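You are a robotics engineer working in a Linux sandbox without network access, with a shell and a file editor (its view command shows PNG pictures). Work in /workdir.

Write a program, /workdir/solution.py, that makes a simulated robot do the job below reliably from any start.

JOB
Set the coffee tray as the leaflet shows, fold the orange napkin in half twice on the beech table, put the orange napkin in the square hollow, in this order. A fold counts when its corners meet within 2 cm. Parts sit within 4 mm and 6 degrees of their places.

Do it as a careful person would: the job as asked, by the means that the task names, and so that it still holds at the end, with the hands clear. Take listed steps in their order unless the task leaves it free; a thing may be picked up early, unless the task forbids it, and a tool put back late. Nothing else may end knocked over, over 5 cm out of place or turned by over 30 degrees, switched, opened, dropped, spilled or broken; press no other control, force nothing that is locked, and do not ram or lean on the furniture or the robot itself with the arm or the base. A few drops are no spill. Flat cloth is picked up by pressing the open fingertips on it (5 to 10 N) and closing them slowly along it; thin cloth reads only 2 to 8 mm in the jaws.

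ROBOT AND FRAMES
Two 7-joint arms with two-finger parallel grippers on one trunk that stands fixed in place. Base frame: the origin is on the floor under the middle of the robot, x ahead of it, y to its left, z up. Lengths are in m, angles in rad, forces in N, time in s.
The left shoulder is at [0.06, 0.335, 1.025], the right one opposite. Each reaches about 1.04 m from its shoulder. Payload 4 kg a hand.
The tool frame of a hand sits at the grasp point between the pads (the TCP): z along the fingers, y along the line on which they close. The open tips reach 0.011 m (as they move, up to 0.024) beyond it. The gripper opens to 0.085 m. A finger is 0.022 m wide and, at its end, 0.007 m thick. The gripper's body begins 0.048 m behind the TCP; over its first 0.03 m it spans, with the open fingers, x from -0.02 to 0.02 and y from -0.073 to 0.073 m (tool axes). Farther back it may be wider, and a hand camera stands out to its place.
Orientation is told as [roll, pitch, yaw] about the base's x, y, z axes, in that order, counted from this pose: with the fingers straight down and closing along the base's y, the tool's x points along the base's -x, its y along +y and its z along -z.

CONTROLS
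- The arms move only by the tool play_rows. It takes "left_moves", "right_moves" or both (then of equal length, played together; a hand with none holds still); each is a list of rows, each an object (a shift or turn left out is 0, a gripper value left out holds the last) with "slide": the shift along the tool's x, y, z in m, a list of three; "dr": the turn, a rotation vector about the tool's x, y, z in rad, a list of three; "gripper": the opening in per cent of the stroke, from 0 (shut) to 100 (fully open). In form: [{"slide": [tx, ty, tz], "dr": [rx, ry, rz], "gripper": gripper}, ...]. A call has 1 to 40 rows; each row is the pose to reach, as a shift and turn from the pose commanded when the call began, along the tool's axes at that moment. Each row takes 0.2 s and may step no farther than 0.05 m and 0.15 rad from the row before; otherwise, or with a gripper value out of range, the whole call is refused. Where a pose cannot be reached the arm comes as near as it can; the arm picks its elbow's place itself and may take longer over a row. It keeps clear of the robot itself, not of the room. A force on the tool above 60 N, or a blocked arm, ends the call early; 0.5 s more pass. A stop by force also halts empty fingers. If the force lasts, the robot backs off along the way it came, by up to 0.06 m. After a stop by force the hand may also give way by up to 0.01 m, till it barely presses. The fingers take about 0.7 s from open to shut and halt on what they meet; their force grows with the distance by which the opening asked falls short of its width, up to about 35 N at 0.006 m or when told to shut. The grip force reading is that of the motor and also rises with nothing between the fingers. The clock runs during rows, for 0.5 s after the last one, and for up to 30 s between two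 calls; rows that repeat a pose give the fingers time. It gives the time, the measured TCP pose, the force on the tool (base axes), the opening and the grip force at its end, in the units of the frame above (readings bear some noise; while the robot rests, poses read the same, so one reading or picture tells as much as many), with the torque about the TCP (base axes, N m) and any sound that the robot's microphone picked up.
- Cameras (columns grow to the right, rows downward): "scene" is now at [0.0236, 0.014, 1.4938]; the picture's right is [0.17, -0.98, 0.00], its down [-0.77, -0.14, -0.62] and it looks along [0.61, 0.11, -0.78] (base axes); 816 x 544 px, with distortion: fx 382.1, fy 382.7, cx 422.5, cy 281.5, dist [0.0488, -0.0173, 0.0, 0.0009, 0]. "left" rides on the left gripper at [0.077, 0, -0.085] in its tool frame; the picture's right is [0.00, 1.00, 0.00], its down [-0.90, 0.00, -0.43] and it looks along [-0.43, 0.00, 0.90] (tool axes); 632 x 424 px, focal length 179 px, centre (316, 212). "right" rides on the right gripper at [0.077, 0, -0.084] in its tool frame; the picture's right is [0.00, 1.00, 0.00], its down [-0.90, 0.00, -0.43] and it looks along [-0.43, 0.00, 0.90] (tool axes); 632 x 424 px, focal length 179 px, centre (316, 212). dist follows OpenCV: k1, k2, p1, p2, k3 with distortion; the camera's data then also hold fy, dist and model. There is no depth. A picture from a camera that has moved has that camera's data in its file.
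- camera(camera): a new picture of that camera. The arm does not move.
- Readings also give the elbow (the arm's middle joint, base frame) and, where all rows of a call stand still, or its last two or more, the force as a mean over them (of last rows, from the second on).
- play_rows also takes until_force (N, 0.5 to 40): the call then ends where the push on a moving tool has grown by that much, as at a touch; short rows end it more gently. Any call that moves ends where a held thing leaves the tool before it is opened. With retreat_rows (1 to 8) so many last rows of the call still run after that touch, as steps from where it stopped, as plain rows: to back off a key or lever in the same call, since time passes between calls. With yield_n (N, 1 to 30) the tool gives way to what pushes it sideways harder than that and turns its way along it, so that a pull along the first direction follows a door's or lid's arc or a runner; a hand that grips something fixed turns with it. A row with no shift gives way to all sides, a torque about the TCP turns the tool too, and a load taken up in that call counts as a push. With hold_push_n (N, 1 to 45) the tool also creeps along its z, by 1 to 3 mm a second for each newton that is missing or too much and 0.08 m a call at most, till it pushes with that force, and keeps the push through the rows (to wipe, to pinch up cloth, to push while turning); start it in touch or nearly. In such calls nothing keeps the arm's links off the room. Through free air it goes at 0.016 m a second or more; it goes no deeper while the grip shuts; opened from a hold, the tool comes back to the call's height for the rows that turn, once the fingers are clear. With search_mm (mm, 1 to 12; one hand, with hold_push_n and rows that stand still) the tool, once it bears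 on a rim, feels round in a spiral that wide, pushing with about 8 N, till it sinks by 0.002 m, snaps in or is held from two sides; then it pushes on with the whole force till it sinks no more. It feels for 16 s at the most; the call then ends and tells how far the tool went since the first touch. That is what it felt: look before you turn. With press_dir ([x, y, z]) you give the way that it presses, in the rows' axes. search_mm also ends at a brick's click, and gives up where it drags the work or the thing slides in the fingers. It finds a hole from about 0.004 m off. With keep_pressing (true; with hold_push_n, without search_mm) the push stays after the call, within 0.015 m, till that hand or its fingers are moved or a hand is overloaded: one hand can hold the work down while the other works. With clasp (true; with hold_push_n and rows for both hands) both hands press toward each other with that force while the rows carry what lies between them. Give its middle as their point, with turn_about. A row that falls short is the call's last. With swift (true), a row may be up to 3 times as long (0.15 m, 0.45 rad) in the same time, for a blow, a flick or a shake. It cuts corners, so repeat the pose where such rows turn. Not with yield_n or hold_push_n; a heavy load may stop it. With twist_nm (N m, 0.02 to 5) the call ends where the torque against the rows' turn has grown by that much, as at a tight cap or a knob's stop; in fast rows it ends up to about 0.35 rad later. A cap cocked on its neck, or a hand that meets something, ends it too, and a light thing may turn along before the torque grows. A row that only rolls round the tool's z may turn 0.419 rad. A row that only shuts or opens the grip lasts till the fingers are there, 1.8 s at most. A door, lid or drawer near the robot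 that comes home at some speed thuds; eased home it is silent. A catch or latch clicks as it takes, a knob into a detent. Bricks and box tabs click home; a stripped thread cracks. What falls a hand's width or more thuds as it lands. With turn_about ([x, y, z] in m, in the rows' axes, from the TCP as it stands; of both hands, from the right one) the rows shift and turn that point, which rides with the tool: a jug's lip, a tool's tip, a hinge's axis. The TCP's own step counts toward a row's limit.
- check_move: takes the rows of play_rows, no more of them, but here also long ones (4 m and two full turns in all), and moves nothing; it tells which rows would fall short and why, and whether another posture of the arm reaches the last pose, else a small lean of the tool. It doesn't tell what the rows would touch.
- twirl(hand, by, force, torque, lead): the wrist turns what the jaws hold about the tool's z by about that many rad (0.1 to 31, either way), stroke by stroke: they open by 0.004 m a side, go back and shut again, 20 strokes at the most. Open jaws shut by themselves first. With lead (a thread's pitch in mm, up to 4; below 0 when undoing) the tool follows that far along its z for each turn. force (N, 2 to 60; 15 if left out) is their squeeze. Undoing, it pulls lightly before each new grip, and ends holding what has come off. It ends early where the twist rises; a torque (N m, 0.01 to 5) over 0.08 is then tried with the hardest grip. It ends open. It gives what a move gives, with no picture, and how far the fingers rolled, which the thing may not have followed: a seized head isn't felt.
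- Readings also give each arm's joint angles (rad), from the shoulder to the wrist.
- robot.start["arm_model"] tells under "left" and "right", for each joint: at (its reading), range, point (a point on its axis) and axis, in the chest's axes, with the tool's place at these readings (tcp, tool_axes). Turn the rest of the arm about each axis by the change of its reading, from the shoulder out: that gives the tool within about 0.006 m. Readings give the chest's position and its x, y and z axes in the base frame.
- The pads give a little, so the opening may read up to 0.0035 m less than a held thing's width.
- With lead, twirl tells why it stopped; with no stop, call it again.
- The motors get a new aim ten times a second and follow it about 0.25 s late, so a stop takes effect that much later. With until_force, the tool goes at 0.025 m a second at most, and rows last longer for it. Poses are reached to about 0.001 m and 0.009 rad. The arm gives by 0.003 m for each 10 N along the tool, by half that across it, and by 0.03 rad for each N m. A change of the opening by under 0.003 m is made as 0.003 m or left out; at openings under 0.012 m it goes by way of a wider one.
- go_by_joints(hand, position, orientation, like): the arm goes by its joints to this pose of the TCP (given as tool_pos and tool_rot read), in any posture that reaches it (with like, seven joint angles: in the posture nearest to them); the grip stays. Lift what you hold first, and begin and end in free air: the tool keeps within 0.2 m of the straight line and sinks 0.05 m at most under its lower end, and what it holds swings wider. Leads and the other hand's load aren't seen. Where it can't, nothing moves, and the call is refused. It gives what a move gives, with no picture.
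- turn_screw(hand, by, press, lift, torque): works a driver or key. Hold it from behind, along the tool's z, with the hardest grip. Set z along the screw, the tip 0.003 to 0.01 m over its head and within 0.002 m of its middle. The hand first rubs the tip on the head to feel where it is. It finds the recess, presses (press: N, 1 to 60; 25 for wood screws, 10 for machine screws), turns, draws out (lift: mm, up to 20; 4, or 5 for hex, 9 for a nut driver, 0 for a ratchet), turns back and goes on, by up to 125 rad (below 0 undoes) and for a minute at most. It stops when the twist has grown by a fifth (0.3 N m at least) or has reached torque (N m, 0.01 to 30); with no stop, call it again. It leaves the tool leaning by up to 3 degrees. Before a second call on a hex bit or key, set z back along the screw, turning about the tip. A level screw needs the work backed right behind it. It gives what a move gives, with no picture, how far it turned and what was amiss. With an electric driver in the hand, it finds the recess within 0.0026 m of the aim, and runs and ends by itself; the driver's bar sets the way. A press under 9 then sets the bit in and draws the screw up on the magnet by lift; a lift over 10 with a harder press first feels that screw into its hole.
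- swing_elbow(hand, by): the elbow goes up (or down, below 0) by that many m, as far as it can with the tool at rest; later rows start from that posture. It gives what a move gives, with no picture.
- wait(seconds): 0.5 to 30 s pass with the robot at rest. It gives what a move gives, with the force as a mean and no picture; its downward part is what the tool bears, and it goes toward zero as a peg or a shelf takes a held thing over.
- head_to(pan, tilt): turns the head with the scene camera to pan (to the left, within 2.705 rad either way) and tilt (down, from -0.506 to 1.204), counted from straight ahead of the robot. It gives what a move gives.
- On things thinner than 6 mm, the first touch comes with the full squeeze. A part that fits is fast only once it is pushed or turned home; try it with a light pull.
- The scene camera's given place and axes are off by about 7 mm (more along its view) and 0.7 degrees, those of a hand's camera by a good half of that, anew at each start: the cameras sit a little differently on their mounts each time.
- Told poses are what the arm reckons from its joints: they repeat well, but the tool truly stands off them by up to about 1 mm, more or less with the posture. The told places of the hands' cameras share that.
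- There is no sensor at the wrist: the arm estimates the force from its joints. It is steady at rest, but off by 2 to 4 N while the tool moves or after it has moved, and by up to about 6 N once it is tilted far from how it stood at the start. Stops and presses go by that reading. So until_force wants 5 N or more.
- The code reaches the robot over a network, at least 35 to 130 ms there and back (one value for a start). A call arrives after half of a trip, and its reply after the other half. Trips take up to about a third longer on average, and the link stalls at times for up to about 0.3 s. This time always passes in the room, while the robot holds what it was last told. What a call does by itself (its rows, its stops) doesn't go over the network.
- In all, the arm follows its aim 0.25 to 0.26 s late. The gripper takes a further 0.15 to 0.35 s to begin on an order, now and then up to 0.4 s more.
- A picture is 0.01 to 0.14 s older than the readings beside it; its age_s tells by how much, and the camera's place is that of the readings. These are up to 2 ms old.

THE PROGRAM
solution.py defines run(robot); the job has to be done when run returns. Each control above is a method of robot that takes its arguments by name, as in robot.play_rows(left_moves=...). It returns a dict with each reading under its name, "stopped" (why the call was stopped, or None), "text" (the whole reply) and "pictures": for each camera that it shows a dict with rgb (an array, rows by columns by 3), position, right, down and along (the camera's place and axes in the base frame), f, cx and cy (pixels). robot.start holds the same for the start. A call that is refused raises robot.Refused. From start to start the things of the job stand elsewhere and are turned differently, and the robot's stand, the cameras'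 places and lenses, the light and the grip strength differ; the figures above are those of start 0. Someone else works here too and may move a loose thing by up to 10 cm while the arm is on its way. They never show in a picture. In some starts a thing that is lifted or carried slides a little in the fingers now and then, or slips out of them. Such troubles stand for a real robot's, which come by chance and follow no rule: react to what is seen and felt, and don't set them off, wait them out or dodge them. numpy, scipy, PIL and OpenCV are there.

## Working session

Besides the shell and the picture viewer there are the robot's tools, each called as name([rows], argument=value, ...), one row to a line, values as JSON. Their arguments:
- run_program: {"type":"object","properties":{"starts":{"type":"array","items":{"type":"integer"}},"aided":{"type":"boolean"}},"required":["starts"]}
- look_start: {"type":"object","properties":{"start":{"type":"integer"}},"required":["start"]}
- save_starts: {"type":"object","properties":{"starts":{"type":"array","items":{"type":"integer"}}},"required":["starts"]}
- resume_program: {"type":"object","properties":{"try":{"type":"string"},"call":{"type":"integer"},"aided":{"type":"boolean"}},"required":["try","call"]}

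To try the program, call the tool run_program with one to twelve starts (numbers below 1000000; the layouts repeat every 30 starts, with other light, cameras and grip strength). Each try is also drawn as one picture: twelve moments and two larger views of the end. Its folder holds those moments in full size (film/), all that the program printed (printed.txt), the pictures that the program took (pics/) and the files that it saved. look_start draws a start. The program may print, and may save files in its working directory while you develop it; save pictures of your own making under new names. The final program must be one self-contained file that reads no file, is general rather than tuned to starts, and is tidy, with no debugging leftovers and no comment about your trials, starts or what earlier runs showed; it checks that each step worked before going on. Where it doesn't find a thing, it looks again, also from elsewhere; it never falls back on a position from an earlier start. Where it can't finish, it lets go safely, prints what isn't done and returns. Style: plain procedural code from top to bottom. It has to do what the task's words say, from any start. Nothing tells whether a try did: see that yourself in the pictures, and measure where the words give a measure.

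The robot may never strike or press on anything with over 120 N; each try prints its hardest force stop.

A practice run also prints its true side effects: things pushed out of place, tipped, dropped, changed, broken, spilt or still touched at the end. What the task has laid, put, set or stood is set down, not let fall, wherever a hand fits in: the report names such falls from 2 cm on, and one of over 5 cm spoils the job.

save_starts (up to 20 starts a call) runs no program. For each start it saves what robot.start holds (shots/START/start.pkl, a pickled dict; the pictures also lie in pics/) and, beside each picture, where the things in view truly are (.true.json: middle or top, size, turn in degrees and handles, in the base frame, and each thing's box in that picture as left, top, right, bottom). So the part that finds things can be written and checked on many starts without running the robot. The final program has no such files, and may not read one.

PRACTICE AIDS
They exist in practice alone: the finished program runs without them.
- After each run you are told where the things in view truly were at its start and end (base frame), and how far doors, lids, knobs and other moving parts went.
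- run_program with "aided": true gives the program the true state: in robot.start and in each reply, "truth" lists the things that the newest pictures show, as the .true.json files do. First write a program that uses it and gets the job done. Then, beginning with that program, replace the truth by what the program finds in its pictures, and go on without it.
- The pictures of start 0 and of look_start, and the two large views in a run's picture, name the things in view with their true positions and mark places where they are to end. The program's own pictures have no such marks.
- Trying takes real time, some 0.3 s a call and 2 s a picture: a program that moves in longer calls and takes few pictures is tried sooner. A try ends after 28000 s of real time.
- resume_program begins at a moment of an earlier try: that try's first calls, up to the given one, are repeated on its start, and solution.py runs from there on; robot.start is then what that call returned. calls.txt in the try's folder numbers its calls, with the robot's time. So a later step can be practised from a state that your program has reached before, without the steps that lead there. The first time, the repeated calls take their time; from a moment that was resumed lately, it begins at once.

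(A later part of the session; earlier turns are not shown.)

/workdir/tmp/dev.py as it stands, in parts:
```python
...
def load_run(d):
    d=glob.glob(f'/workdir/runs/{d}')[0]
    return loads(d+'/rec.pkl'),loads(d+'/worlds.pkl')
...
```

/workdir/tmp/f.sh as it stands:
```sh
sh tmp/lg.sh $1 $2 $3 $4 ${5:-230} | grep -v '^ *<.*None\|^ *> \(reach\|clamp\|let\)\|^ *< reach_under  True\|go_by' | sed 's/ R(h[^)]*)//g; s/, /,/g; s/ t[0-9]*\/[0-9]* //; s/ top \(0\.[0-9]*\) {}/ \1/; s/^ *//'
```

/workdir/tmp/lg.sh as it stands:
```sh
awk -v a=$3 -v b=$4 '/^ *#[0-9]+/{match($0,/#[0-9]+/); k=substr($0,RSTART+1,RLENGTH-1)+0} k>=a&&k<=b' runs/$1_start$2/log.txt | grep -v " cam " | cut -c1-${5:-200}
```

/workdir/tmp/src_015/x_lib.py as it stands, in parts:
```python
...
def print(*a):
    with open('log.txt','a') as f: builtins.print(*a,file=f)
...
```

View /workdir/tmp/a.jpg

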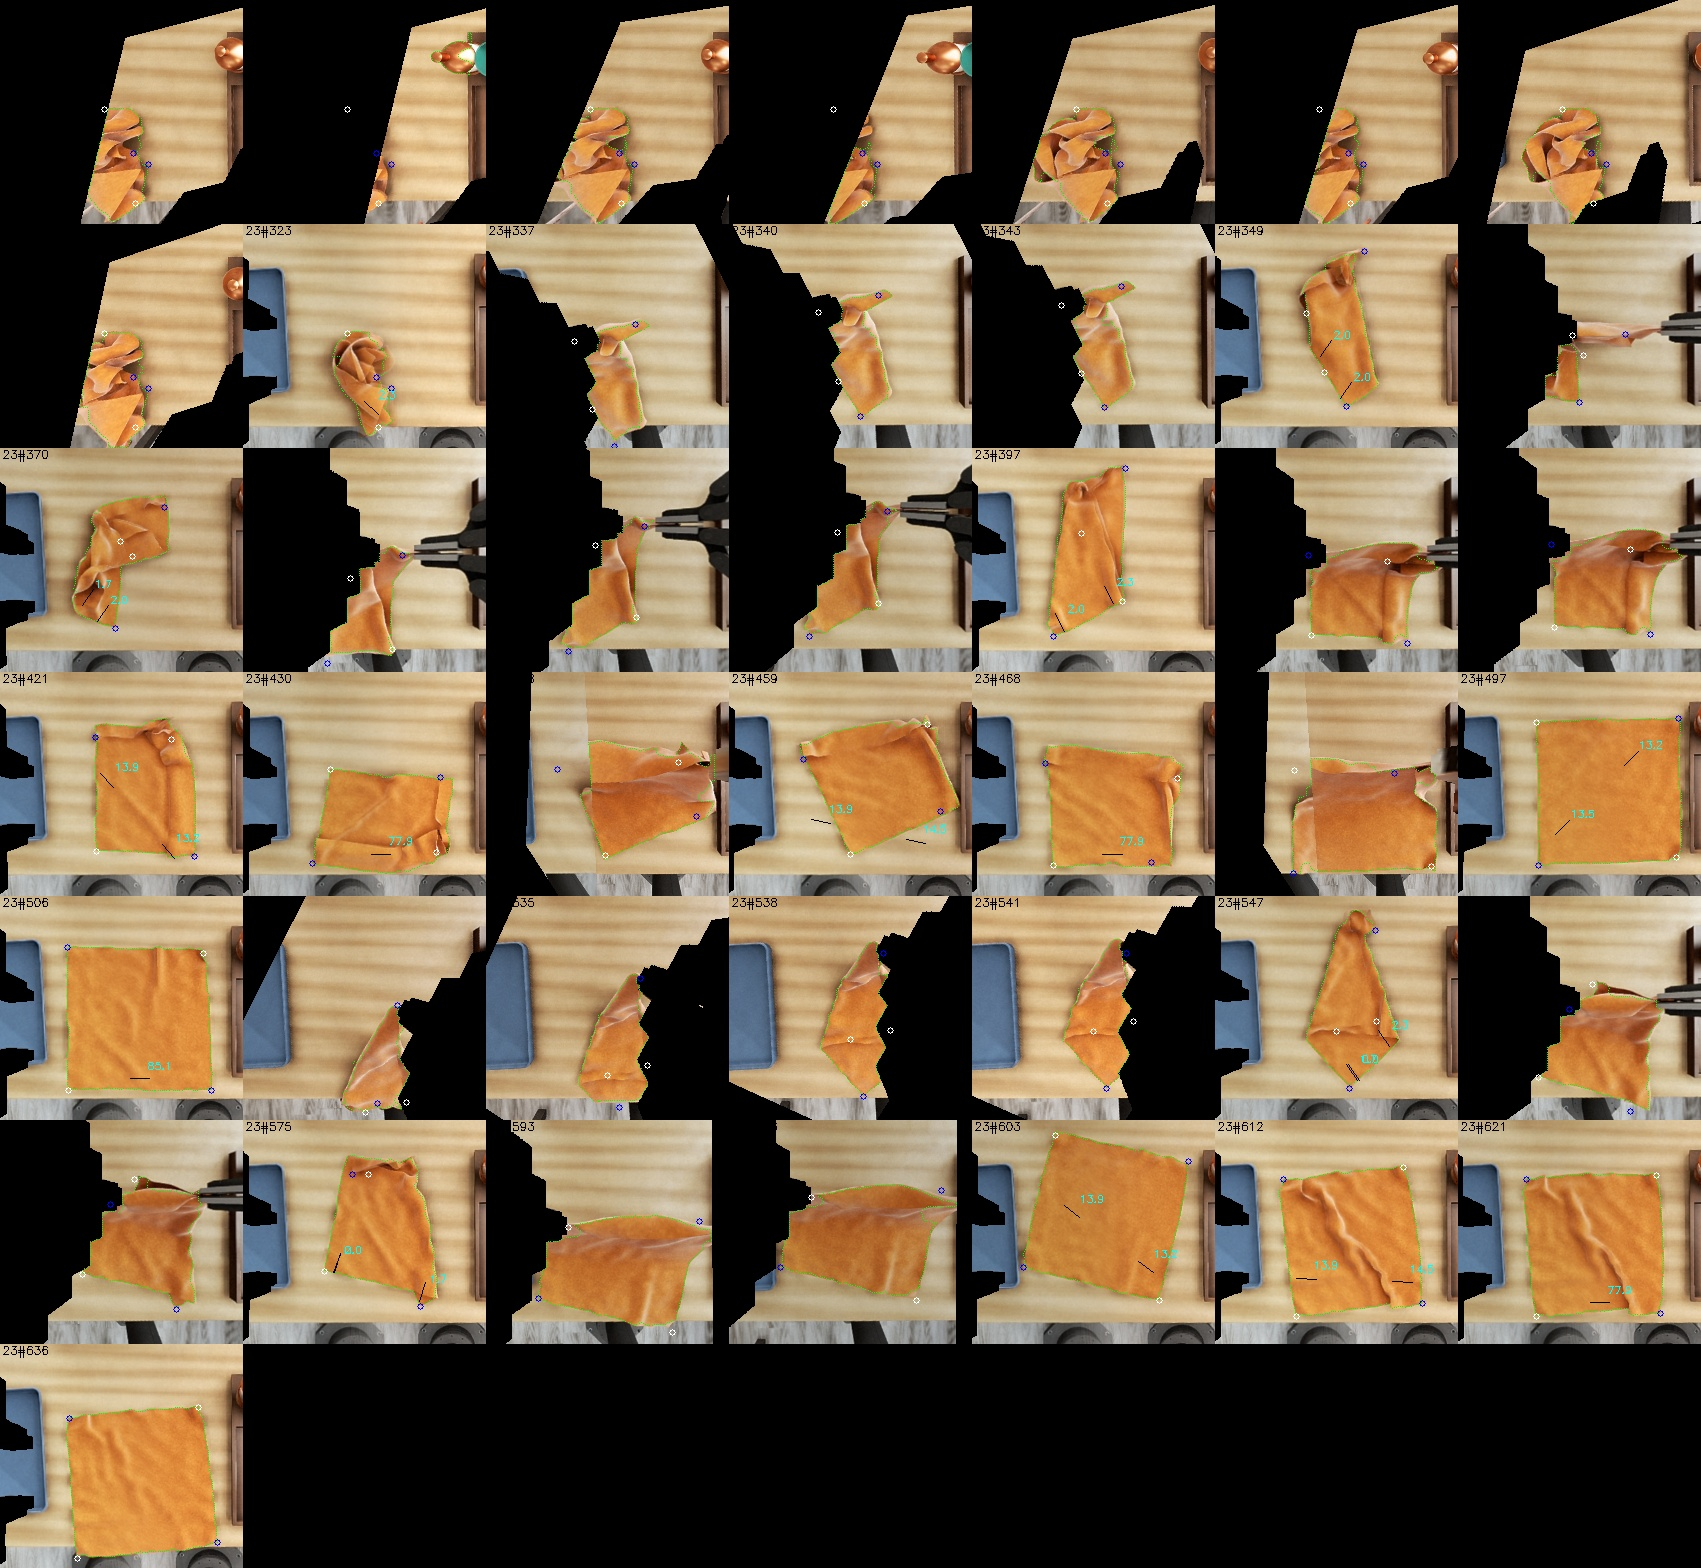

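```bash
cd /workdir && sh tmp/f.sh 041 23 497 530 | cut -c1-230; echo ......; sh tmp/f.sh 041 23 603 640 | cut -c1-230
```

```text
> best_side (<(770,3)>,(0,1,-1)) 
< best_side  1 ([0.296,0.2924,0.2973,0.2956],[0.0097,0.0097,0.005,0.0024],1.0205) 
> fold_in_half (<(770,3)>,1,0,0.0130) 
> slide_napkin ([0.3184,0.1094,0.0],[0.0229,0.106,0.0],0.1487,[0.018,-0.0156,0.0],(left,right)) 
#500 L19 [242.7,30.8,69.7] F[-1,3,0] w13.5 R19 [97.6,-115.0,72.6] F[1,1,2] w13.9 
#501 L3 [243.0,29.4,30.6] F[-3,2,0] w13.5 R3 [98.8,-114.7,32.6] F[1,0,0] w13.9 
#502 L40 [100.3,55.5,25.2] F[3,3,9] w14.5 MISS7 R40 [239.3,-88.1,26.7] F[1,-2,9] w13.2 MISS8 
TRUE napkin [[320,127,1],[305,-150,17],[22,-164,1],[27,131,1]] 0.97 0.017
#503 L4 [97.8,54.8,97.3] F[-2,3,-1] w13.5 MISS8 R4 [237.2,-87.3,96.8] F[0,1,-1] w13.2 MISS10 
TRUE napkin [[315,131,1],[303,-148,17],[22,-165,1],[21,130,1]] 0.98 0.017
#504 L23 [149.7,182.1,216.7] F[-2,2,0] w39.9 R23 [149.8,-213.5,217.2] F[0,1,-1] w39.9 
RESULT slid [22,-165,1] [-1,295,0] [11,279,-16] [282,17,16] max 416 top 17 [297,293,287,294] [[23,132],[21,-165]]
> take_side (<(764,3)>,0.0190) 
RESULT before [[315,131,1],[21,130,1],[22,-165,1],[303,-148,17]]
#510 R6 [-47.0,-155.9,-0.2] F[0,1,0] w55.1 
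#511 R7 [-14.8,-155.8,24.8] F[0,2,-1] w55.1 
> slide_napkin ([0.0231,0.1318,0.0],[0.0212,-0.1652,0.0],0.0600,[-0.019,-0.0167,0.0]) 
#512 L14 [82.5,-16.0,60.0] F[-2,2,0] w78.9 
#513 L3 [82.5,-16.7,20.2] F[-1,2,0] w78.9 
#514 L13 [44.3,-17.2,13.3] F[1,2,10] w80.5 MISS8 
TRUE napkin [[277,133,1],[270,-149,17],[-10,-164,-3],[-14,127,-2]] 0.97 0.017
#515 L4 [41.1,-16.6,57.3] F[-1,2,1] w85.1 MISS36 stopped in row 3 (left hand): the held thing left the tool; the commanded pose is now the measured one
TRUE napkin [[275,133,1],[267,-149,17],[-10,-164,-2],[-15,128,-4]] 0.97 0.017
#516 R10 [-24.6,-156.3,6.9] F[1,2,1] w1.7 
TRUE napkin [[275,133,1],[267,-149,17],[-17,-163,5],[-15,128,-4]] 0.97 0.017
< clamp  True  
#517 L2 [40.6,-17.7,144.4] F[-2,2,2] w78.9 
#519 L8 [-55.5,124.5,-4.2] F[1,2,2] w54.8 
#520 L8 [-16.2,124.1,23.9] F[-1,2,2] w54.8 
TRUE napkin [[275,133,1],[267,-149,17],[-17,-163,5],[-15,128,-2]] 0.97 0.017
#521 L10 [-25.3,126.4,5.8] F[0,3,2] w1.7 
TRUE napkin [[275,133,1],[267,-149,17],[-17,-164,5],[-16,128,4]] 0.97 0.017
< clamp  True  
< take_side  {left:[0.0109,-0.0217,0.0],right:[0.0176,0.0111,0.0]}  
#522 L34 [-11.4,128.3,23.6] F[1,0,1] w1.7 MISS264 R34 [15.9,-155.2,64.5] F[3,1,0] w1.7 MISS218 stops so far: 1 stopped in row 6 (left hand): the arm was blocked; the commanded pos
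TRUE napkin [[278,132,1],[266,-149,17],[22,-163,60],[-4,130,18]] 0.91 0.060
> draw_out () 
#523 L1 [-12.6,128.3,23.0] F[-1,3,2] w40.9 stops so far: 1
TRUE napkin [[278,133,1],[266,-149,17],[21,-163,58],[-16,120,0]] 0.93 0.059
#524 L2 [-12.6,128.3,102.7] F[-1,2,1] w40.9 R2 [14.4,-155.9,143.6] F[-1,1,0] w1.7 stops so far: 1
TRUE napkin [[246,124,1],[249,-165,17],[21,-164,139],[-15,51,-34]] 0.81 0.139
#525 L1 [-12.2,128.7,145.5] F[0,2,1] w40.9 stops so far: 1
#527 L17 [11.5,352.5,259.2] F[-3,3,0] w40.9 stops so far: 1
#528 R14 [46.9,-34.6,346.0] F[1,0,-1] w1.7 stops so far: 1
TRUE napkin [[167,45,4],[-26,1,70],[45,-40,335],[-35,-36,92]] 0.22 0.339
#529 R15 [-73.3,-41.9,146.1] F[1,0,-1] w1.7 stops so far: 1
TRUE napkin [[-24,-11,-257],[-87,15,-140],[-76,-47,136],[-85,-52,-120]] 0.13 0.139
#530 R8 [196.6,-41.5,146.3] F[0,0,-2] w1.7 stops so far: 1
TRUE napkin [[1,-6,-132],[-25,19,-6],[194,-47,136],[-4,-65,2]] 0.28 0.140
TRUE napkin [[-6,-6,-132],[-25,19,-6],[195,-48,136],[-4,-65,2]] 0.28 0.140
......
> best_side (<(733,3)>,(0,1,-1)) 
< best_side  -1 ([0.2947,0.2911,0.2874,0.2914],[0.0106,0.0075,0.0075,0.0106],1.0007) 
> fold_in_half (<(733,3)>,-1,0,0.0160) 
> slide_napkin ([0.0488,-0.1145,0.0],[0.3325,-0.1796,0.0],0.1471,[0.018,-0.0156,0.0],(left,right)) 
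#606 L19 [160.2,74.0,70.2] F[-3,2,0] w13.9 R19 [278.8,-85.9,72.3] F[0,0,-1] w14.5 stops so far: 1
#607 L3 [161.3,75.3,30.5] F[-2,1,0] w13.9 R3 [280.8,-85.9,33.5] F[0,0,-2] w14.5 stops so far: 1
#608 L40 [231.5,64.5,25.2] F[0,3,10] w14.9 MISS7 R40 [111.3,-90.8,22.3] F[6,0,16] w16.5 MISS19 stops so far: 1
TRUE napkin [[300,132,5],[19,96,1],[51,-152,1],[332,-112,16]] 0.85 0.025
#609 L4 [228.3,63.1,96.7] F[-2,3,1] w13.9 MISS9 R4 [106.0,-92.3,87.4] F[0,0,-1] w13.2 MISS16 stops so far: 1
TRUE napkin [[299,129,5],[16,103,1],[42,-156,1],[323,-118,15]] 0.87 0.022
#610 L22 [150.9,182.5,216.8] F[-2,1,1] w39.9 R22 [149.6,-213.5,215.9] F[2,-1,-1] w40.3 stops so far: 1
RESULT slid [299,129,5] [24,-247,10] [26,-260,0] [-283,-26,-4] max 383 top 22 [267,292,264,285] [[15,107],[40,-158]]
> slide_napkin ([0.0151,0.107,0.0],[0.0395,-0.1585,0.0],0.0700,[0.018,-0.0156,0.0],(left,right)) 
#615 L15 [91.7,81.2,70.0] F[-1,2,2] w13.9 R15 [102.7,-119.1,70.0] F[0,0,0] w14.5 stops so far: 1
#616 L3 [92.9,80.6,30.4] F[-2,2,1] w13.9 R3 [101.3,-118.5,31.2] F[-1,0,0] w14.5 stops so far: 1
#617 L11 [94.6,82.8,25.0] F[-2,0,10] w13.9 MISS6 R11 [86.7,-114.7,25.7] F[4,0,10] w14.5 MISS7 stops so far: 1
TRUE napkin [[299,129,5],[18,109,1],[26,-147,1],[310,-133,15]] 0.88 0.023
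#618 L4 [93.1,84.8,99.8] F[-1,1,0] w13.9 MISS6 R4 [84.0,-114.5,98.3] F[1,0,0] w14.5 MISS8 stops so far: 1
TRUE napkin [[299,130,6],[16,110,1],[22,-146,1],[307,-137,15]] 0.89 0.022
#619 L18 [149.4,182.6,216.6] F[0,2,0] w39.9 R18 [150.4,-213.4,216.3] F[0,0,0] w40.3 stops so far: 1
RESULT slid [299,130,6] [9,-267,9] [6,-256,0] [-283,-20,-5] max 390 top 22 [263,290,279,288] [[15,113],[22,-151]]
> take_side (<(725,3)>,0.0190) 
RESULT before [[299,130,6],[16,110,1],[22,-146,1],[307,-137,15]]
#625 R6 [-47.0,-141.7,-0.5] F[1,1,0] w55.1 stops so far: 1
#626 R7 [-15.3,-141.1,24.4] F[1,2,-3] w55.1 stops so far: 1
> slide_napkin ([0.0152,0.1125,0.0],[0.0219,-0.1506,0.0],0.0600,[-0.019,-0.0191,0.0]) 
#627 L14 [78.7,-16.7,59.4] F[-1,2,1] w77.9 stops so far: 1
#628 L3 [78.5,-18.8,19.7] F[-2,2,1] w77.9 stops so far: 1
#629 L13 [44.5,-20.7,13.6] F[2,2,8] w79.9 MISS7 stops so far: 1
TRUE napkin [[271,129,7],[-14,110,-2],[16,-178,1],[293,-137,16]] 0.95 0.016
#630 L4 [41.4,-19.8,57.9] F[-1,2,1] w77.9 MISS36 stops so far: 1 stopped in row 3 (left hand): the held thing left the tool; the commanded pose is now the measured one
TRUE napkin [[268,129,7],[-20,111,-2],[13,-178,1],[290,-138,16]] 0.96 0.016
#631 R10 [-25.1,-140.8,6.8] F[1,2,0] w0.0 stops so far: 1
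< clamp  False  
#632 R3 [-25.1,-140.9,6.7] F[1,2,0] w54.8 stops so far: 1
#633 R8 [-42.1,-141.1,163.8] F[2,1,-1] w54.8 stops so far: 1
< fold_in_half  False  
#634 L17 [149.9,183.1,216.8] F[-1,2,2] w39.9 R17 [150.2,-213.2,217.1] F[1,0,-1] w39.9 stops so far: 1
Traceback (most recent call last):
File "solution.py",line 1963,in run
try: _run(Spy(robot))
~~~~^^^^^^^^^^^^
File "solution.py",line 1848,in run
do_job(done)
~~~~~~^^^^^^
File "solution.py",line 1827,in do_job
steps = fold_and_put_napkin()
File "solution.py",line 1790,in fold_and_put_napkin
world["score"] = late() and 1 / 0
~~^~~
ZeroDivisionError: division by zero
```

```bash
cd /workdir && cat src/a_core.py
```

```text
"""Set the coffee tray, fold the napkin in half twice and put it in the square hollow.

Once the table is found, all places are given in its frame: x runs from its front
edge to the back, y to the left and z up from its top.
"""
import contextlib
import itertools

import cv2
import numpy as np
from scipy.ndimage import map_coordinates, maximum_filter
from scipy.optimize import least_squares
from scipy.spatial import cKDTree
from scipy.spatial.transform import Rotation

HANDS = ("left", "right")
OTHER = {"left": "right", "right": "left"}
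SIDE = {"left": 1.0, "right": -1.0}
UP = np.array([0.0, 0.0, 1.0])
STROKE = 0.085
WRIST_TO_TCP = 0.3095
WRIST_REACH = 0.72
CAMERA_IN_TOOL = np.array([0.077, 0.0, -0.085])

# What is known in this run: the robot, its last readings, the frame, the cameras' mounts, the things.
world = {}


# ---------------------------------------------------------------- geometry

def unit(vector):
    return vector / np.maximum(np.linalg.norm(vector, axis=-1, keepdims=True), 1e-9)


def turn(vector):
    return Rotation.from_rotvec(vector).as_matrix()


def wrap(angle):
    return (angle + np.pi) % (2 * np.pi) - np.pi


def direction(angle):
    return np.array([np.cos(angle), np.sin(angle), 0.0])


def at_height(point, z):
    return np.array([point[0], point[1], z])


def grid(*ranges):
    return np.stack(np.meshgrid(*ranges, indexing="ij"), -1)


def tool_axes(heading, tilt, lean=None):
    """Tool axes with the camera toward heading and the fingers tilted toward lean (or heading)."""
    lean = heading if lean is None else lean
    return turn(tilt * direction(lean - np.pi / 2)) @ turn(heading * UP) @ np.diag([1.0, -1.0, -1.0])


def tip_length(opening):
    """How far the fingertips reach beyond the TCP; they swing forward as they close."""
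    return 0.0243 - 0.057 + np.sqrt(0.057 ** 2 - (opening / 2 - 0.006) ** 2)


def gripper_boxes(opening):
    """The gripper as boxes (low corner, high corner) in the tool frame."""
    half, tip = opening / 2, tip_length(opening)
    boxes = [((-0.011, half, tip - 0.009), (0.011, half + 0.0075, tip)),
             ((-0.011, half, tip - 0.038), (0.011, half + 0.012, tip - 0.009)),
             ((-0.016, half, tip - 0.055), (0.016, half + 0.031, tip - 0.038))]
    for a, b in ((0.0, 0.33), (0.33, 0.67), (0.67, 1.0)):
        inner = min(half + (0.008 - half) * t for t in (a, b))
        outer = max(half + 0.033 + (0.036 - half) * t for t in (a, b))
        boxes.append(((-0.02, inner, tip - 0.055 - 0.04 * b), (0.02, outer, tip - 0.055 - 0.04 * a)))
    boxes += [((low[0], -high[1], low[2]), (high[0], -low[1], high[2])) for low, high in boxes]
    boxes += [((-0.015, -0.025, -0.095), (0.015, 0.025, -0.046)),
              ((-0.02, -0.07, -0.098), (0.02, 0.07, -0.07)),
              ((-0.04, -0.04, -0.26), (0.04, 0.04, -0.093)),
              ((-0.057, -0.019, -0.12), (-0.03, 0.019, -0.077)),
              ((0.06, -0.018, -0.12), (0.101, 0.018, -0.079)),
              ((0.03, -0.048, -0.165), (0.085, 0.048, -0.133))]
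    return np.array(boxes)


# ---------------------------------------------------------------- moving

def to_frame(point):
    return world["axes"].T @ (np.asarray(point, float) - world["origin"])


def shoulder(hand):
    return to_frame([0.06, 0.335 * SIDE[hand], 1.025])


def bearing(hand, point):
    offset = point - shoulder(hand)
    return np.arctan2(offset[1], offset[0])


def pose(hand):
    now = world["now"]
    axes = Rotation.from_euler("xyz", now[hand + "_tool_rot"]).as_matrix() @ np.diag([-1.0, 1.0, -1.0])
    return to_frame(now[hand + "_tool_pos"]), world["axes"].T @ axes


def width(hand):
    return world["now"][hand + "_width"]


def reaches(hand, position, axes):
    return 0.29 < np.linalg.norm(position - WRIST_TO_TCP * axes[:, 2] - shoulder(hand)) < WRIST_REACH


def within_reach(hand, position, axes):
    """The axes, leaned away from the shoulder or toward it by as little as brings the position in reach."""
    hinge = direction(bearing(hand, position) - np.pi / 2)
    leaned = (turn(angle * hinge) @ axes for angle in sorted(np.arange(-30, 31) * 0.03, key=abs))
    return next((choice for choice in leaned if reaches(hand, position, choice)), axes)


def winding(hand):
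    """About how far the wrist has turned the camera to the left from the far side of the hand."""
    return -SIDE[hand] * sum(world["now"][hand + "_joint angles"][4::2])


def pose_numbers(hand, position, axes, wound=0.0):
    """A pose as position, lean and spin; the spin is counted the way that the wrist can turn."""
    side = np.cross(-UP, axes[:, 2])
    lean = unit(side) * np.arctan2(np.linalg.norm(side), -axes[2, 2])
    level = turn(-lean) @ axes[:, 0]
    middle = bearing(hand, position) + wound
    return np.r_[position, lean, middle + wrap(np.arctan2(level[1], level[0]) - middle)]


def numbers_pose(numbers):
    return numbers[:3], turn(numbers[3:6]) @ tool_axes(numbers[6], 0.0)


def play(rows, **options):
    moves = {hand + "_moves": rows[hand] for hand in rows}
    world["now"] = world["robot"].play_rows(**moves, **options)
    return world["now"]["stopped"]


def hindered():
    """The hands that couldn't follow their last rows to the end."""
    text = world["now"]["text"]
    return [hand for hand in HANDS if f"{hand} hand out of reach" in text or f"({hand} hand)" in text]


def move(paths, speed=0.22, opening=None, **options):
    """Lead hands together through their lists of (position, axes). Tells why it stopped, if it did."""
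    poses = {hand: [pose(hand)] for hand in paths}
    last = {hand: pose_numbers(hand, *pose(hand), winding(hand)) for hand in paths}
    for goals in zip(*paths.values()):
        ends = {hand: pose_numbers(hand, *goal) for hand, goal in zip(paths, goals)}
        legs = [ends[hand] - last[hand] for hand in paths]
        count = max(max(np.linalg.norm(leg[:3]) / (0.2 * speed), (np.linalg.norm(leg[3:6]) + abs(leg[6])) / 0.14)
                    for leg in legs)
        for hand in paths:
            poses[hand] += [numbers_pose(step) for step in np.linspace(last[hand], ends[hand], int(count) + 2)[1:]]
        last = ends
    jaws = {} if opening is None else {"gripper": min(100.0, 100 * opening / STROKE)}
    for first in range(0, len(poses[hand]) - 1, 40):
        rows = {}
        for hand in paths:
            start, frame = poses[hand][first]
            rows[hand] = [{"slide": (frame.T @ (p - start)).tolist(),
                           "dr": Rotation.from_matrix(frame.T @ axes).as_rotvec().tolist(), **jaws}
                          for p, axes in poses[hand][first + 1:first + 41]]
        if play(rows, **options) or hindered():
            break
    return world["now"]["stopped"]


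def shift(hands, offset, **options):
    return move({hand: [(pose(hand)[0] + offset, pose(hand)[1])] for hand in hands}, **options)


def grip(hands, openings, **options):
    rows = [{"gripper": float(np.clip(100 * opening / STROKE, 0, 100))} for opening in openings]
    return play({hand: rows for hand in hands}, **options)


def view_pose(hand, target, distance, heading=None, tilt=0.1):
    """A pose in reach from which the hand's camera sees the target clear of the fingers."""
    lean = bearing(hand, target)
    for change in sorted(np.arange(-12, 24) * 0.05, key=abs):
        axes = tool_axes(lean if heading is None else heading, tilt + change, lean)
        position = target - axes @ (CAMERA_IN_TOOL + distance * np.array([-0.15, 0.0, 0.99]))
        if reaches(hand, position, axes):
            break
    return position, axes


# ---------------------------------------------------------------- pictures

def make_view(camera, picture):
    """A picture with its camera's data as told, in the present frame."""
    u, _, vt = np.linalg.svd(np.column_stack([picture[key] for key in ("right", "down", "along")]))
    view = {"camera": camera, "rgb": picture["rgb"],
            "position": to_frame(picture["position"]), "axes": world["axes"].T @ u @ vt,
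            "focal": np.array([picture["f"], picture.get("fy", picture["f"])]),
            "centre": np.array([picture["cx"], picture["cy"]]) - 0.5, "dist": picture.get("dist")}
    if camera in HANDS:
        view["tool"], view["opening"] = pose(camera), width(camera)
    return view


def remounted(view, mount):
    return {**view, "position": view["position"] + view["axes"] @ mount[:3], "axes": view["axes"] @ turn(mount[3:])}


def project(view, points):
    local = (points - view["position"]) @ view["axes"]
    flat = local[..., :2] / np.maximum(local[..., 2:], 0.004)
    if view["dist"] is not None:
        k1, k2, p1, p2, k3 = view["dist"]
        x, y = flat[..., 0], flat[..., 1]
        r2 = np.minimum(x * x + y * y, 2.5)
        radial = 1 + r2 * (k1 + r2 * (k2 + r2 * k3))
        flat = np.stack([x * radial + 2 * p1 * x * y + p2 * (r2 + 2 * x * x),
                         y * radial + 2 * p2 * x * y + p1 * (r2 + 2 * y * y)], -1)
    return flat * view["focal"] + view["centre"]


def sample(image, pixels):
    """Values of an image at (column, row) places; zero outside it."""
    if image.ndim == 3:
        return np.stack([sample(image[..., i], pixels) for i in range(image.shape[2])], -1)
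    return map_coordinates(image, [pixels[..., 1], pixels[..., 0]], np.float32, order=1)


def prepared(view):
    """Add the tints, the colour gradients and the mask of what the hand itself doesn't hide."""
    free = np.ones(view["rgb"].shape[:2], np.uint8)
    if "tool" in view:
        position, axes = view["tool"]
        for box in gripper_boxes(view["opening"])[:-4]:
            pixels = project(view, position + grid(*box.T).reshape(-1, 3) @ axes.T)
            cv2.fillConvexPoly(free, cv2.convexHull(pixels.round().astype(np.int32)), 0)
    smooth = cv2.GaussianBlur(view["rgb"].astype(np.float32), (0, 0), 0.8).transpose(2, 0, 1)
    red, green, blue = np.log(smooth + 8)
    tint = np.dstack([red - green, green - blue, np.maximum(np.maximum(red, green), blue)])
    red, green, blue = smooth
    colour = np.dstack([(red + green + blue) / 3, 2 * (red - green), 1.5 * (green - blue)])
    level = cv2.GaussianBlur(colour[..., 0], (0, 0), 8)[..., None] + 40
    dx, dy = (cv2.Sobel(colour, -1, *order, scale=0.125) / level for order in ((1, 0), (0, 1)))
    return {**view, "tint": tint, "dx": dx, "dy": dy, "free": cv2.erode(free, np.ones((3, 3), np.uint8))}


def snapshot(camera):
    world["now"] = world["robot"].wait(seconds=0.5)
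    return make_view(camera, world["robot"].camera(camera=camera)["pictures"][camera])


def look(camera):
    return prepared(remounted(snapshot(camera), world["mount"][camera]))


def image_normals(view, points, tangents):
    pixels = project(view, points)
    along = unit(project(view, points + 0.0005 * tangents) - pixels)
    return pixels, along[..., ::-1] * [1, -1]


def edge_strength(view, pixels, normals):
    """How much more the colour changes across than along the outline at these places."""
    dx, dy = sample(view["dx"], pixels), sample(view["dy"], pixels)
    across = np.linalg.norm(dx * normals[..., :1] + dy * normals[..., 1:], axis=-1)
    along = np.linalg.norm(dy * normals[..., :1] - dx * normals[..., 1:], axis=-1)
    return np.maximum(across - 1.5 * along, 0) * (sample(view["free"], pixels) > 0.99)


def outline_score(view, points, tangents):
    """From 0 to 1: how well outlines (the last axis but one runs along each) lie on edges."""
    pixels, normals = image_normals(view, points, tangents)
    strength = edge_strength(view, pixels, normals)
    seen = np.maximum(sample(view["free"], pixels).sum(-1), 0.4 * points.shape[-2])
    return (strength / (strength + 0.03)).sum(-1) / seen


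def nearest_edges(view, points, tangents, span):
    """For each outline point: the nearby edge's pixel, its normal, and whether there is one."""
    pixels, normals = image_normals(view, points, tangents)
    steps = np.arange(-span, span + 0.1, 0.25)
    strength = edge_strength(view, pixels[:, None] + steps[:, None] * normals[:, None], normals[:, None])
    strength = cv2.GaussianBlur(strength, (7, 1), 1.5, borderType=cv2.BORDER_REPLICATE)
    peaks = strength * (strength >= maximum_filter(strength, (1, 3)))
    peaks[:, [0, -1]] = 0
    best = (peaks / (peaks + 0.05) * np.exp(-0.5 * (steps / span) ** 2)).argmax(1)
    return pixels + steps[best, None] * normals, normals, peaks[np.arange(len(best)), best] > 0.012


def fit_outline(views, outline, place, freedom, spans=(3, 2, 1.5)):
    """Settle a body's outline on the edges of the views.

    outline(eye) gives points and tangents in the body's frame, place is (position, axes), and each
    row of freedom is a way (shift, turn) in which it may move, as large as is to be expected.
    Returns the place and the share of the visible outline that lies on edges.
    """
    def moved(amounts):
        step = amounts @ freedom
        return place[0] + step[:3], turn(step[3:]) @ place[1]

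    def misses(amounts):
        position, axes = moved(amounts)
        gaps = [((project(view, position + points @ axes.T) - edges) * normals).sum(1)
                for view, points, edges, normals in matches]
        return np.concatenate(gaps + [0.5 * amounts])

    amounts = np.zeros(len(freedom))
    for span in spans:
        position, axes = moved(amounts)
        matches, seen = [], 0
        for view in views:
            points, tangents = outline(axes.T @ (view["position"] - position))
            edges, normals, found = nearest_edges(view, position + points @ axes.T, tangents @ axes.T, span)
            matches.append((view, points[found], edges[found], normals[found]))
            seen += max(sample(view["free"], project(view, position + points @ axes.T)).sum(), 0.3 * len(points))
        amounts = least_squares(misses, amounts, loss="cauchy", f_scale=span / 3).x
    return moved(amounts), (np.abs(misses(amounts)[:-len(amounts)]) < 1.0).sum() / seen


# ---------------------------------------------------------------- the hand cameras' mounts

def matched_rays(views):
    """Features seen in two of the views: the views' numbers and both rays in camera axes."""
    sift = cv2.SIFT_create(2500, contrastThreshold=0.015, enable_precise_upscale=True)
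    features = []
    for view in views:
        keys, marks = sift.detectAndCompute(cv2.cvtColor(view["rgb"], cv2.COLOR_RGB2GRAY), prepared(view)["free"])
        flat = (np.array([key.pt for key in keys]) - view["centre"]) / view["focal"]
        features.append((np.c_[flat, np.ones(len(flat))], np.sqrt(marks / marks.sum(1, keepdims=True))))
    pairs = []
    for i, j in itertools.combinations(range(len(views)), 2):
        for best, second in cv2.BFMatcher().knnMatch(features[i][1], features[j][1], k=2):
            if best.distance < 0.8 * second.distance:
                pairs.append((i, j, features[i][0][best.queryIdx], features[j][0][best.trainIdx]))
    return [np.array(column) for column in zip(*pairs)]


def pad_edges(view):
    """The two edges of each open pad that stand out against the room, with the way off the pad."""
    position, axes = view["tool"]
    tip, edges = tip_length(view["opening"]), []
    for y in np.array([-1, 1]) * (view["opening"] / 2 + 0.0003):
        edges += [((x, y, tip), (1, 0, 0), (0, 0, 1)) for x in np.linspace(-0.008, 0.009, 14)]
        edges += [((-0.011, y, tip - z), (0, 0, 1), (-1, 0, 0)) for z in np.linspace(0.004, 0.032, 14)]
    points, tangents, outward = np.array(edges, float).transpose(1, 0, 2) @ axes.T
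    return position + points, tangents, outward


def find_mount(views):
    """How a camera truly sits on its hand, from features of the room and from its own fingers."""
    first, second, rays_a, rays_b = matched_rays(views)
    places, frames = (np.array([view[key] for view in views]) for key in ("position", "axes"))
    blend = {**views[-1], "rgb": np.mean([view["rgb"] for view in views], 0)}
    points, tangents, outward = pad_edges(blend)

    def ray_gaps(mount):
        axes, eyes = frames @ turn(mount[3:]), places + frames @ mount[:3]
        a, b = np.einsum("nij,nj->ni", axes[first], rays_a), np.einsum("nij,nj->ni", axes[second], rays_b)
        plane_a, plane_b = np.cross(eyes[second] - eyes[first], a), np.cross(eyes[second] - eyes[first], b)
        slopes = np.c_[np.einsum("nji,nj->ni", axes[second], plane_a)[:, :2],
                       np.einsum("nji,nj->ni", axes[first], plane_b)[:, :2]]
        return blend["focal"][0] * (plane_a * b).sum(1) / np.maximum(np.linalg.norm(slopes, axis=1), 1e-9)

    def all_gaps(mount):
        pads = ((project(remounted(blend, mount), points) - edges) * normals).sum(1)[found]
        return np.r_[ray_gaps(mount)[good], np.tile(pads, 4)]

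    mount = np.zeros(6)
    for limit in (10, 3):
        good = np.abs(ray_gaps(mount)) < limit
        mount = least_squares(lambda m: np.r_[ray_gaps(m)[good], m / 0.01], mount,
                              loss="cauchy", f_scale=limit / 3, x_scale=0.01).x
    near, far = np.arange(-0.003, 0.0031, 0.0005), np.arange(-0.012, 0.0121, 0.0005)
    offsets = grid(near, near, far).reshape(-1, 1, 3) @ blend["tool"][1].T
    grey, view = np.log(blend["rgb"].mean(2) + 20), remounted(blend, mount)
    outside, inside = (sample(grey, project(view, points + offsets + step * outward)) for step in (0.0015, -0.0015))
    mount[:3] -= blend["axes"].T @ offsets[np.minimum(outside - inside, 0.6).sum(1).argmax(), 0]
    blend = {**prepared(blend), "free": np.ones(grey.shape)}
    for limit in (3, 1.5):
        good = np.abs(ray_gaps(mount)) < limit
        edges, normals, found = nearest_edges(remounted(blend, mount), points, tangents, limit)
        mount = least_squares(all_gaps, mount, loss="cauchy", f_scale=limit / 3, x_scale=0.01).x
    return mount, good.sum() > 80 and found.mean() > 0.7
```

```bash
cd /workdir && cat > tmp/q.py <<'E'
exec(open('/workdir/tmp/dev.py').read())
import glob
run=load_run('041_start23')
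for k in (442,443,444,445,446,480,481,482,483,484,518,519,520,521,522):
    n,kw,o=run[0][k]
    print(k,n,np.round(o['left_joint angles'],2),o.get('left_elbow'),o['left_tool_pos'])
print(run[0][522][2]['text'])
for d in sorted(glob.glob('runs/0[34][19]_start*')):
    try: r=load_run(d[5:])
    except Exception as e: continue
    for k,(n,kw,o) in enumerate(r[0]):
        if isinstance(o,dict) and o.get('stopped') and 'blocked' in o['stopped']: print(d,k,o['stopped'][:100])
E
python3 tmp/q.py; grep -l "blocked" runs/0[234]*/log.txt
```

```text
442 go_by_joints [-1.24  1.06 -0.85  2.26 -1.03  0.57  0.61] [0.17, 0.678, 1.2348] [0.44, 0.2611, 0.8986]
443 play_rows [-1.61  1.94 -0.8   2.22 -0.8   0.14  1.38] [0.0369, 0.7237, 0.8779] [0.4252, 0.2584, 0.736]
444 play_rows [-1.66  2.13 -1.02  2.29 -0.76 -0.19  1.38] [0.018, 0.687, 0.806] [0.4639, 0.2571, 0.7641]
445 play_rows [-1.7   2.12 -0.94  2.26 -0.74 -0.1   1.4 ] [0.0069, 0.6878, 0.81] [0.4547, 0.2598, 0.7459]
446 play_rows [-0.62  1.5  -1.74  1.02 -2.2  -1.38  1.23] [0.3937, 0.5843, 1.0591] [0.6994, 0.2548, 0.8932]
480 go_by_joints [-1.23  1.1  -0.91  2.3  -1.13  0.48  0.68] [0.179, 0.6829, 1.221] [0.4396, 0.2391, 0.8986]
481 play_rows [-1.62  2.02 -0.84  2.24 -0.85  0.03  1.47] [0.034, 0.7101, 0.845] [0.4259, 0.2373, 0.7349]
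482 play_rows [-1.63  2.18 -1.02  2.32 -0.52 -0.24  1.16] [0.0302, 0.6761, 0.7881] [0.4635, 0.2352, 0.7645]
483 play_rows [-1.68  2.18 -0.94  2.29 -0.49 -0.19  1.18] [0.0162, 0.675, 0.787] [0.4552, 0.2378, 0.7464]
484 play_rows [-0.62  1.47 -1.66  1.05 -2.27 -1.31  1.22] [0.3939, 0.582, 1.0731] [0.6971, 0.2389, 0.8949]
518 go_by_joints [-1.25  1.06 -0.84  2.26 -1.03  0.59  0.62] [0.1681, 0.6779, 1.2359] [0.4392, 0.2646, 0.898]
519 play_rows [-1.6   1.91 -0.79  2.21 -0.8   0.18  1.37] [0.0431, 0.7282, 0.8911] [0.4247, 0.2625, 0.7358]
520 play_rows [-1.67  2.12 -1.01  2.28 -0.77 -0.16  1.38] [0.015, 0.69, 0.8109] [0.464, 0.2619, 0.7639]
521 play_rows [-1.7   2.11 -0.93  2.25 -0.74 -0.09  1.4 ] [0.006, 0.69, 0.8142] [0.4549, 0.2642, 0.7458]
522 play_rows [-1.36  1.83 -1.35  2.31 -1.15 -0.6   0.96] [0.1351, 0.732, 0.9241] [0.4688, 0.2661, 0.7636]
clock: 917.1
left_tool_pos: [0.4688, 0.2661, 0.7636]
left_tool_rot: [0.923, -0.422, -2.192]
left_ft_force: [0.7, -0.2, 0.9]
left_wrist_torque: [-0.13, 0.21, 0.02]
left_width: 0.0017
left_gripper_force: 22.7
left_joint angles: [-1.363, 1.827, -1.346, 2.314, -1.147, -0.599, 0.956]
left_elbow: [0.1351, 0.732, 0.9241]
right_tool_pos: [0.4945, -0.0176, 0.8045]
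right_tool_rot: [0.967, 0.056, -1.501]
right_ft_force: [2.6, 1.0, 0.0]
right_wrist_torque: [-0.04, 0.1, -0.21]
right_width: 0.0017
right_gripper_force: 22.7
right_joint angles: [0.791, 0.909, -0.29, 2.211, 2.183, 1.122, -1.438]
right_elbow: [0.2969, -0.099, 1.2851]
left joints allow a turn about the tool's z of: [4.712, -4.189]
right joints allow a turn about the tool's z of: [2.269, -5.76]
chest position: [0.0005, -0.0004, 1.0249]
chest axes: [[1.0, -0.0005, -0.0004], [0.0005, 1.0, 0.0005], [0.0004, -0.0005, 1.0]]
head pan, tilt: [0.204, 0.92]
stops so far: 1
stopped in row 6 (left hand): the arm was blocked; the commanded pose is now the measured one
runs/041_start23 522 stopped in row 6 (left hand): the arm was blocked; the commanded pose is now the measured one
runs/034_start0/log.txt
runs/036_start0/log.txt
runs/036_start13/log.txt
runs/041_start23/log.txt
```

```bash
cd /workdir && python3 tmp/strip.py 041 7 40:225:470
```

```text
(no output)
```

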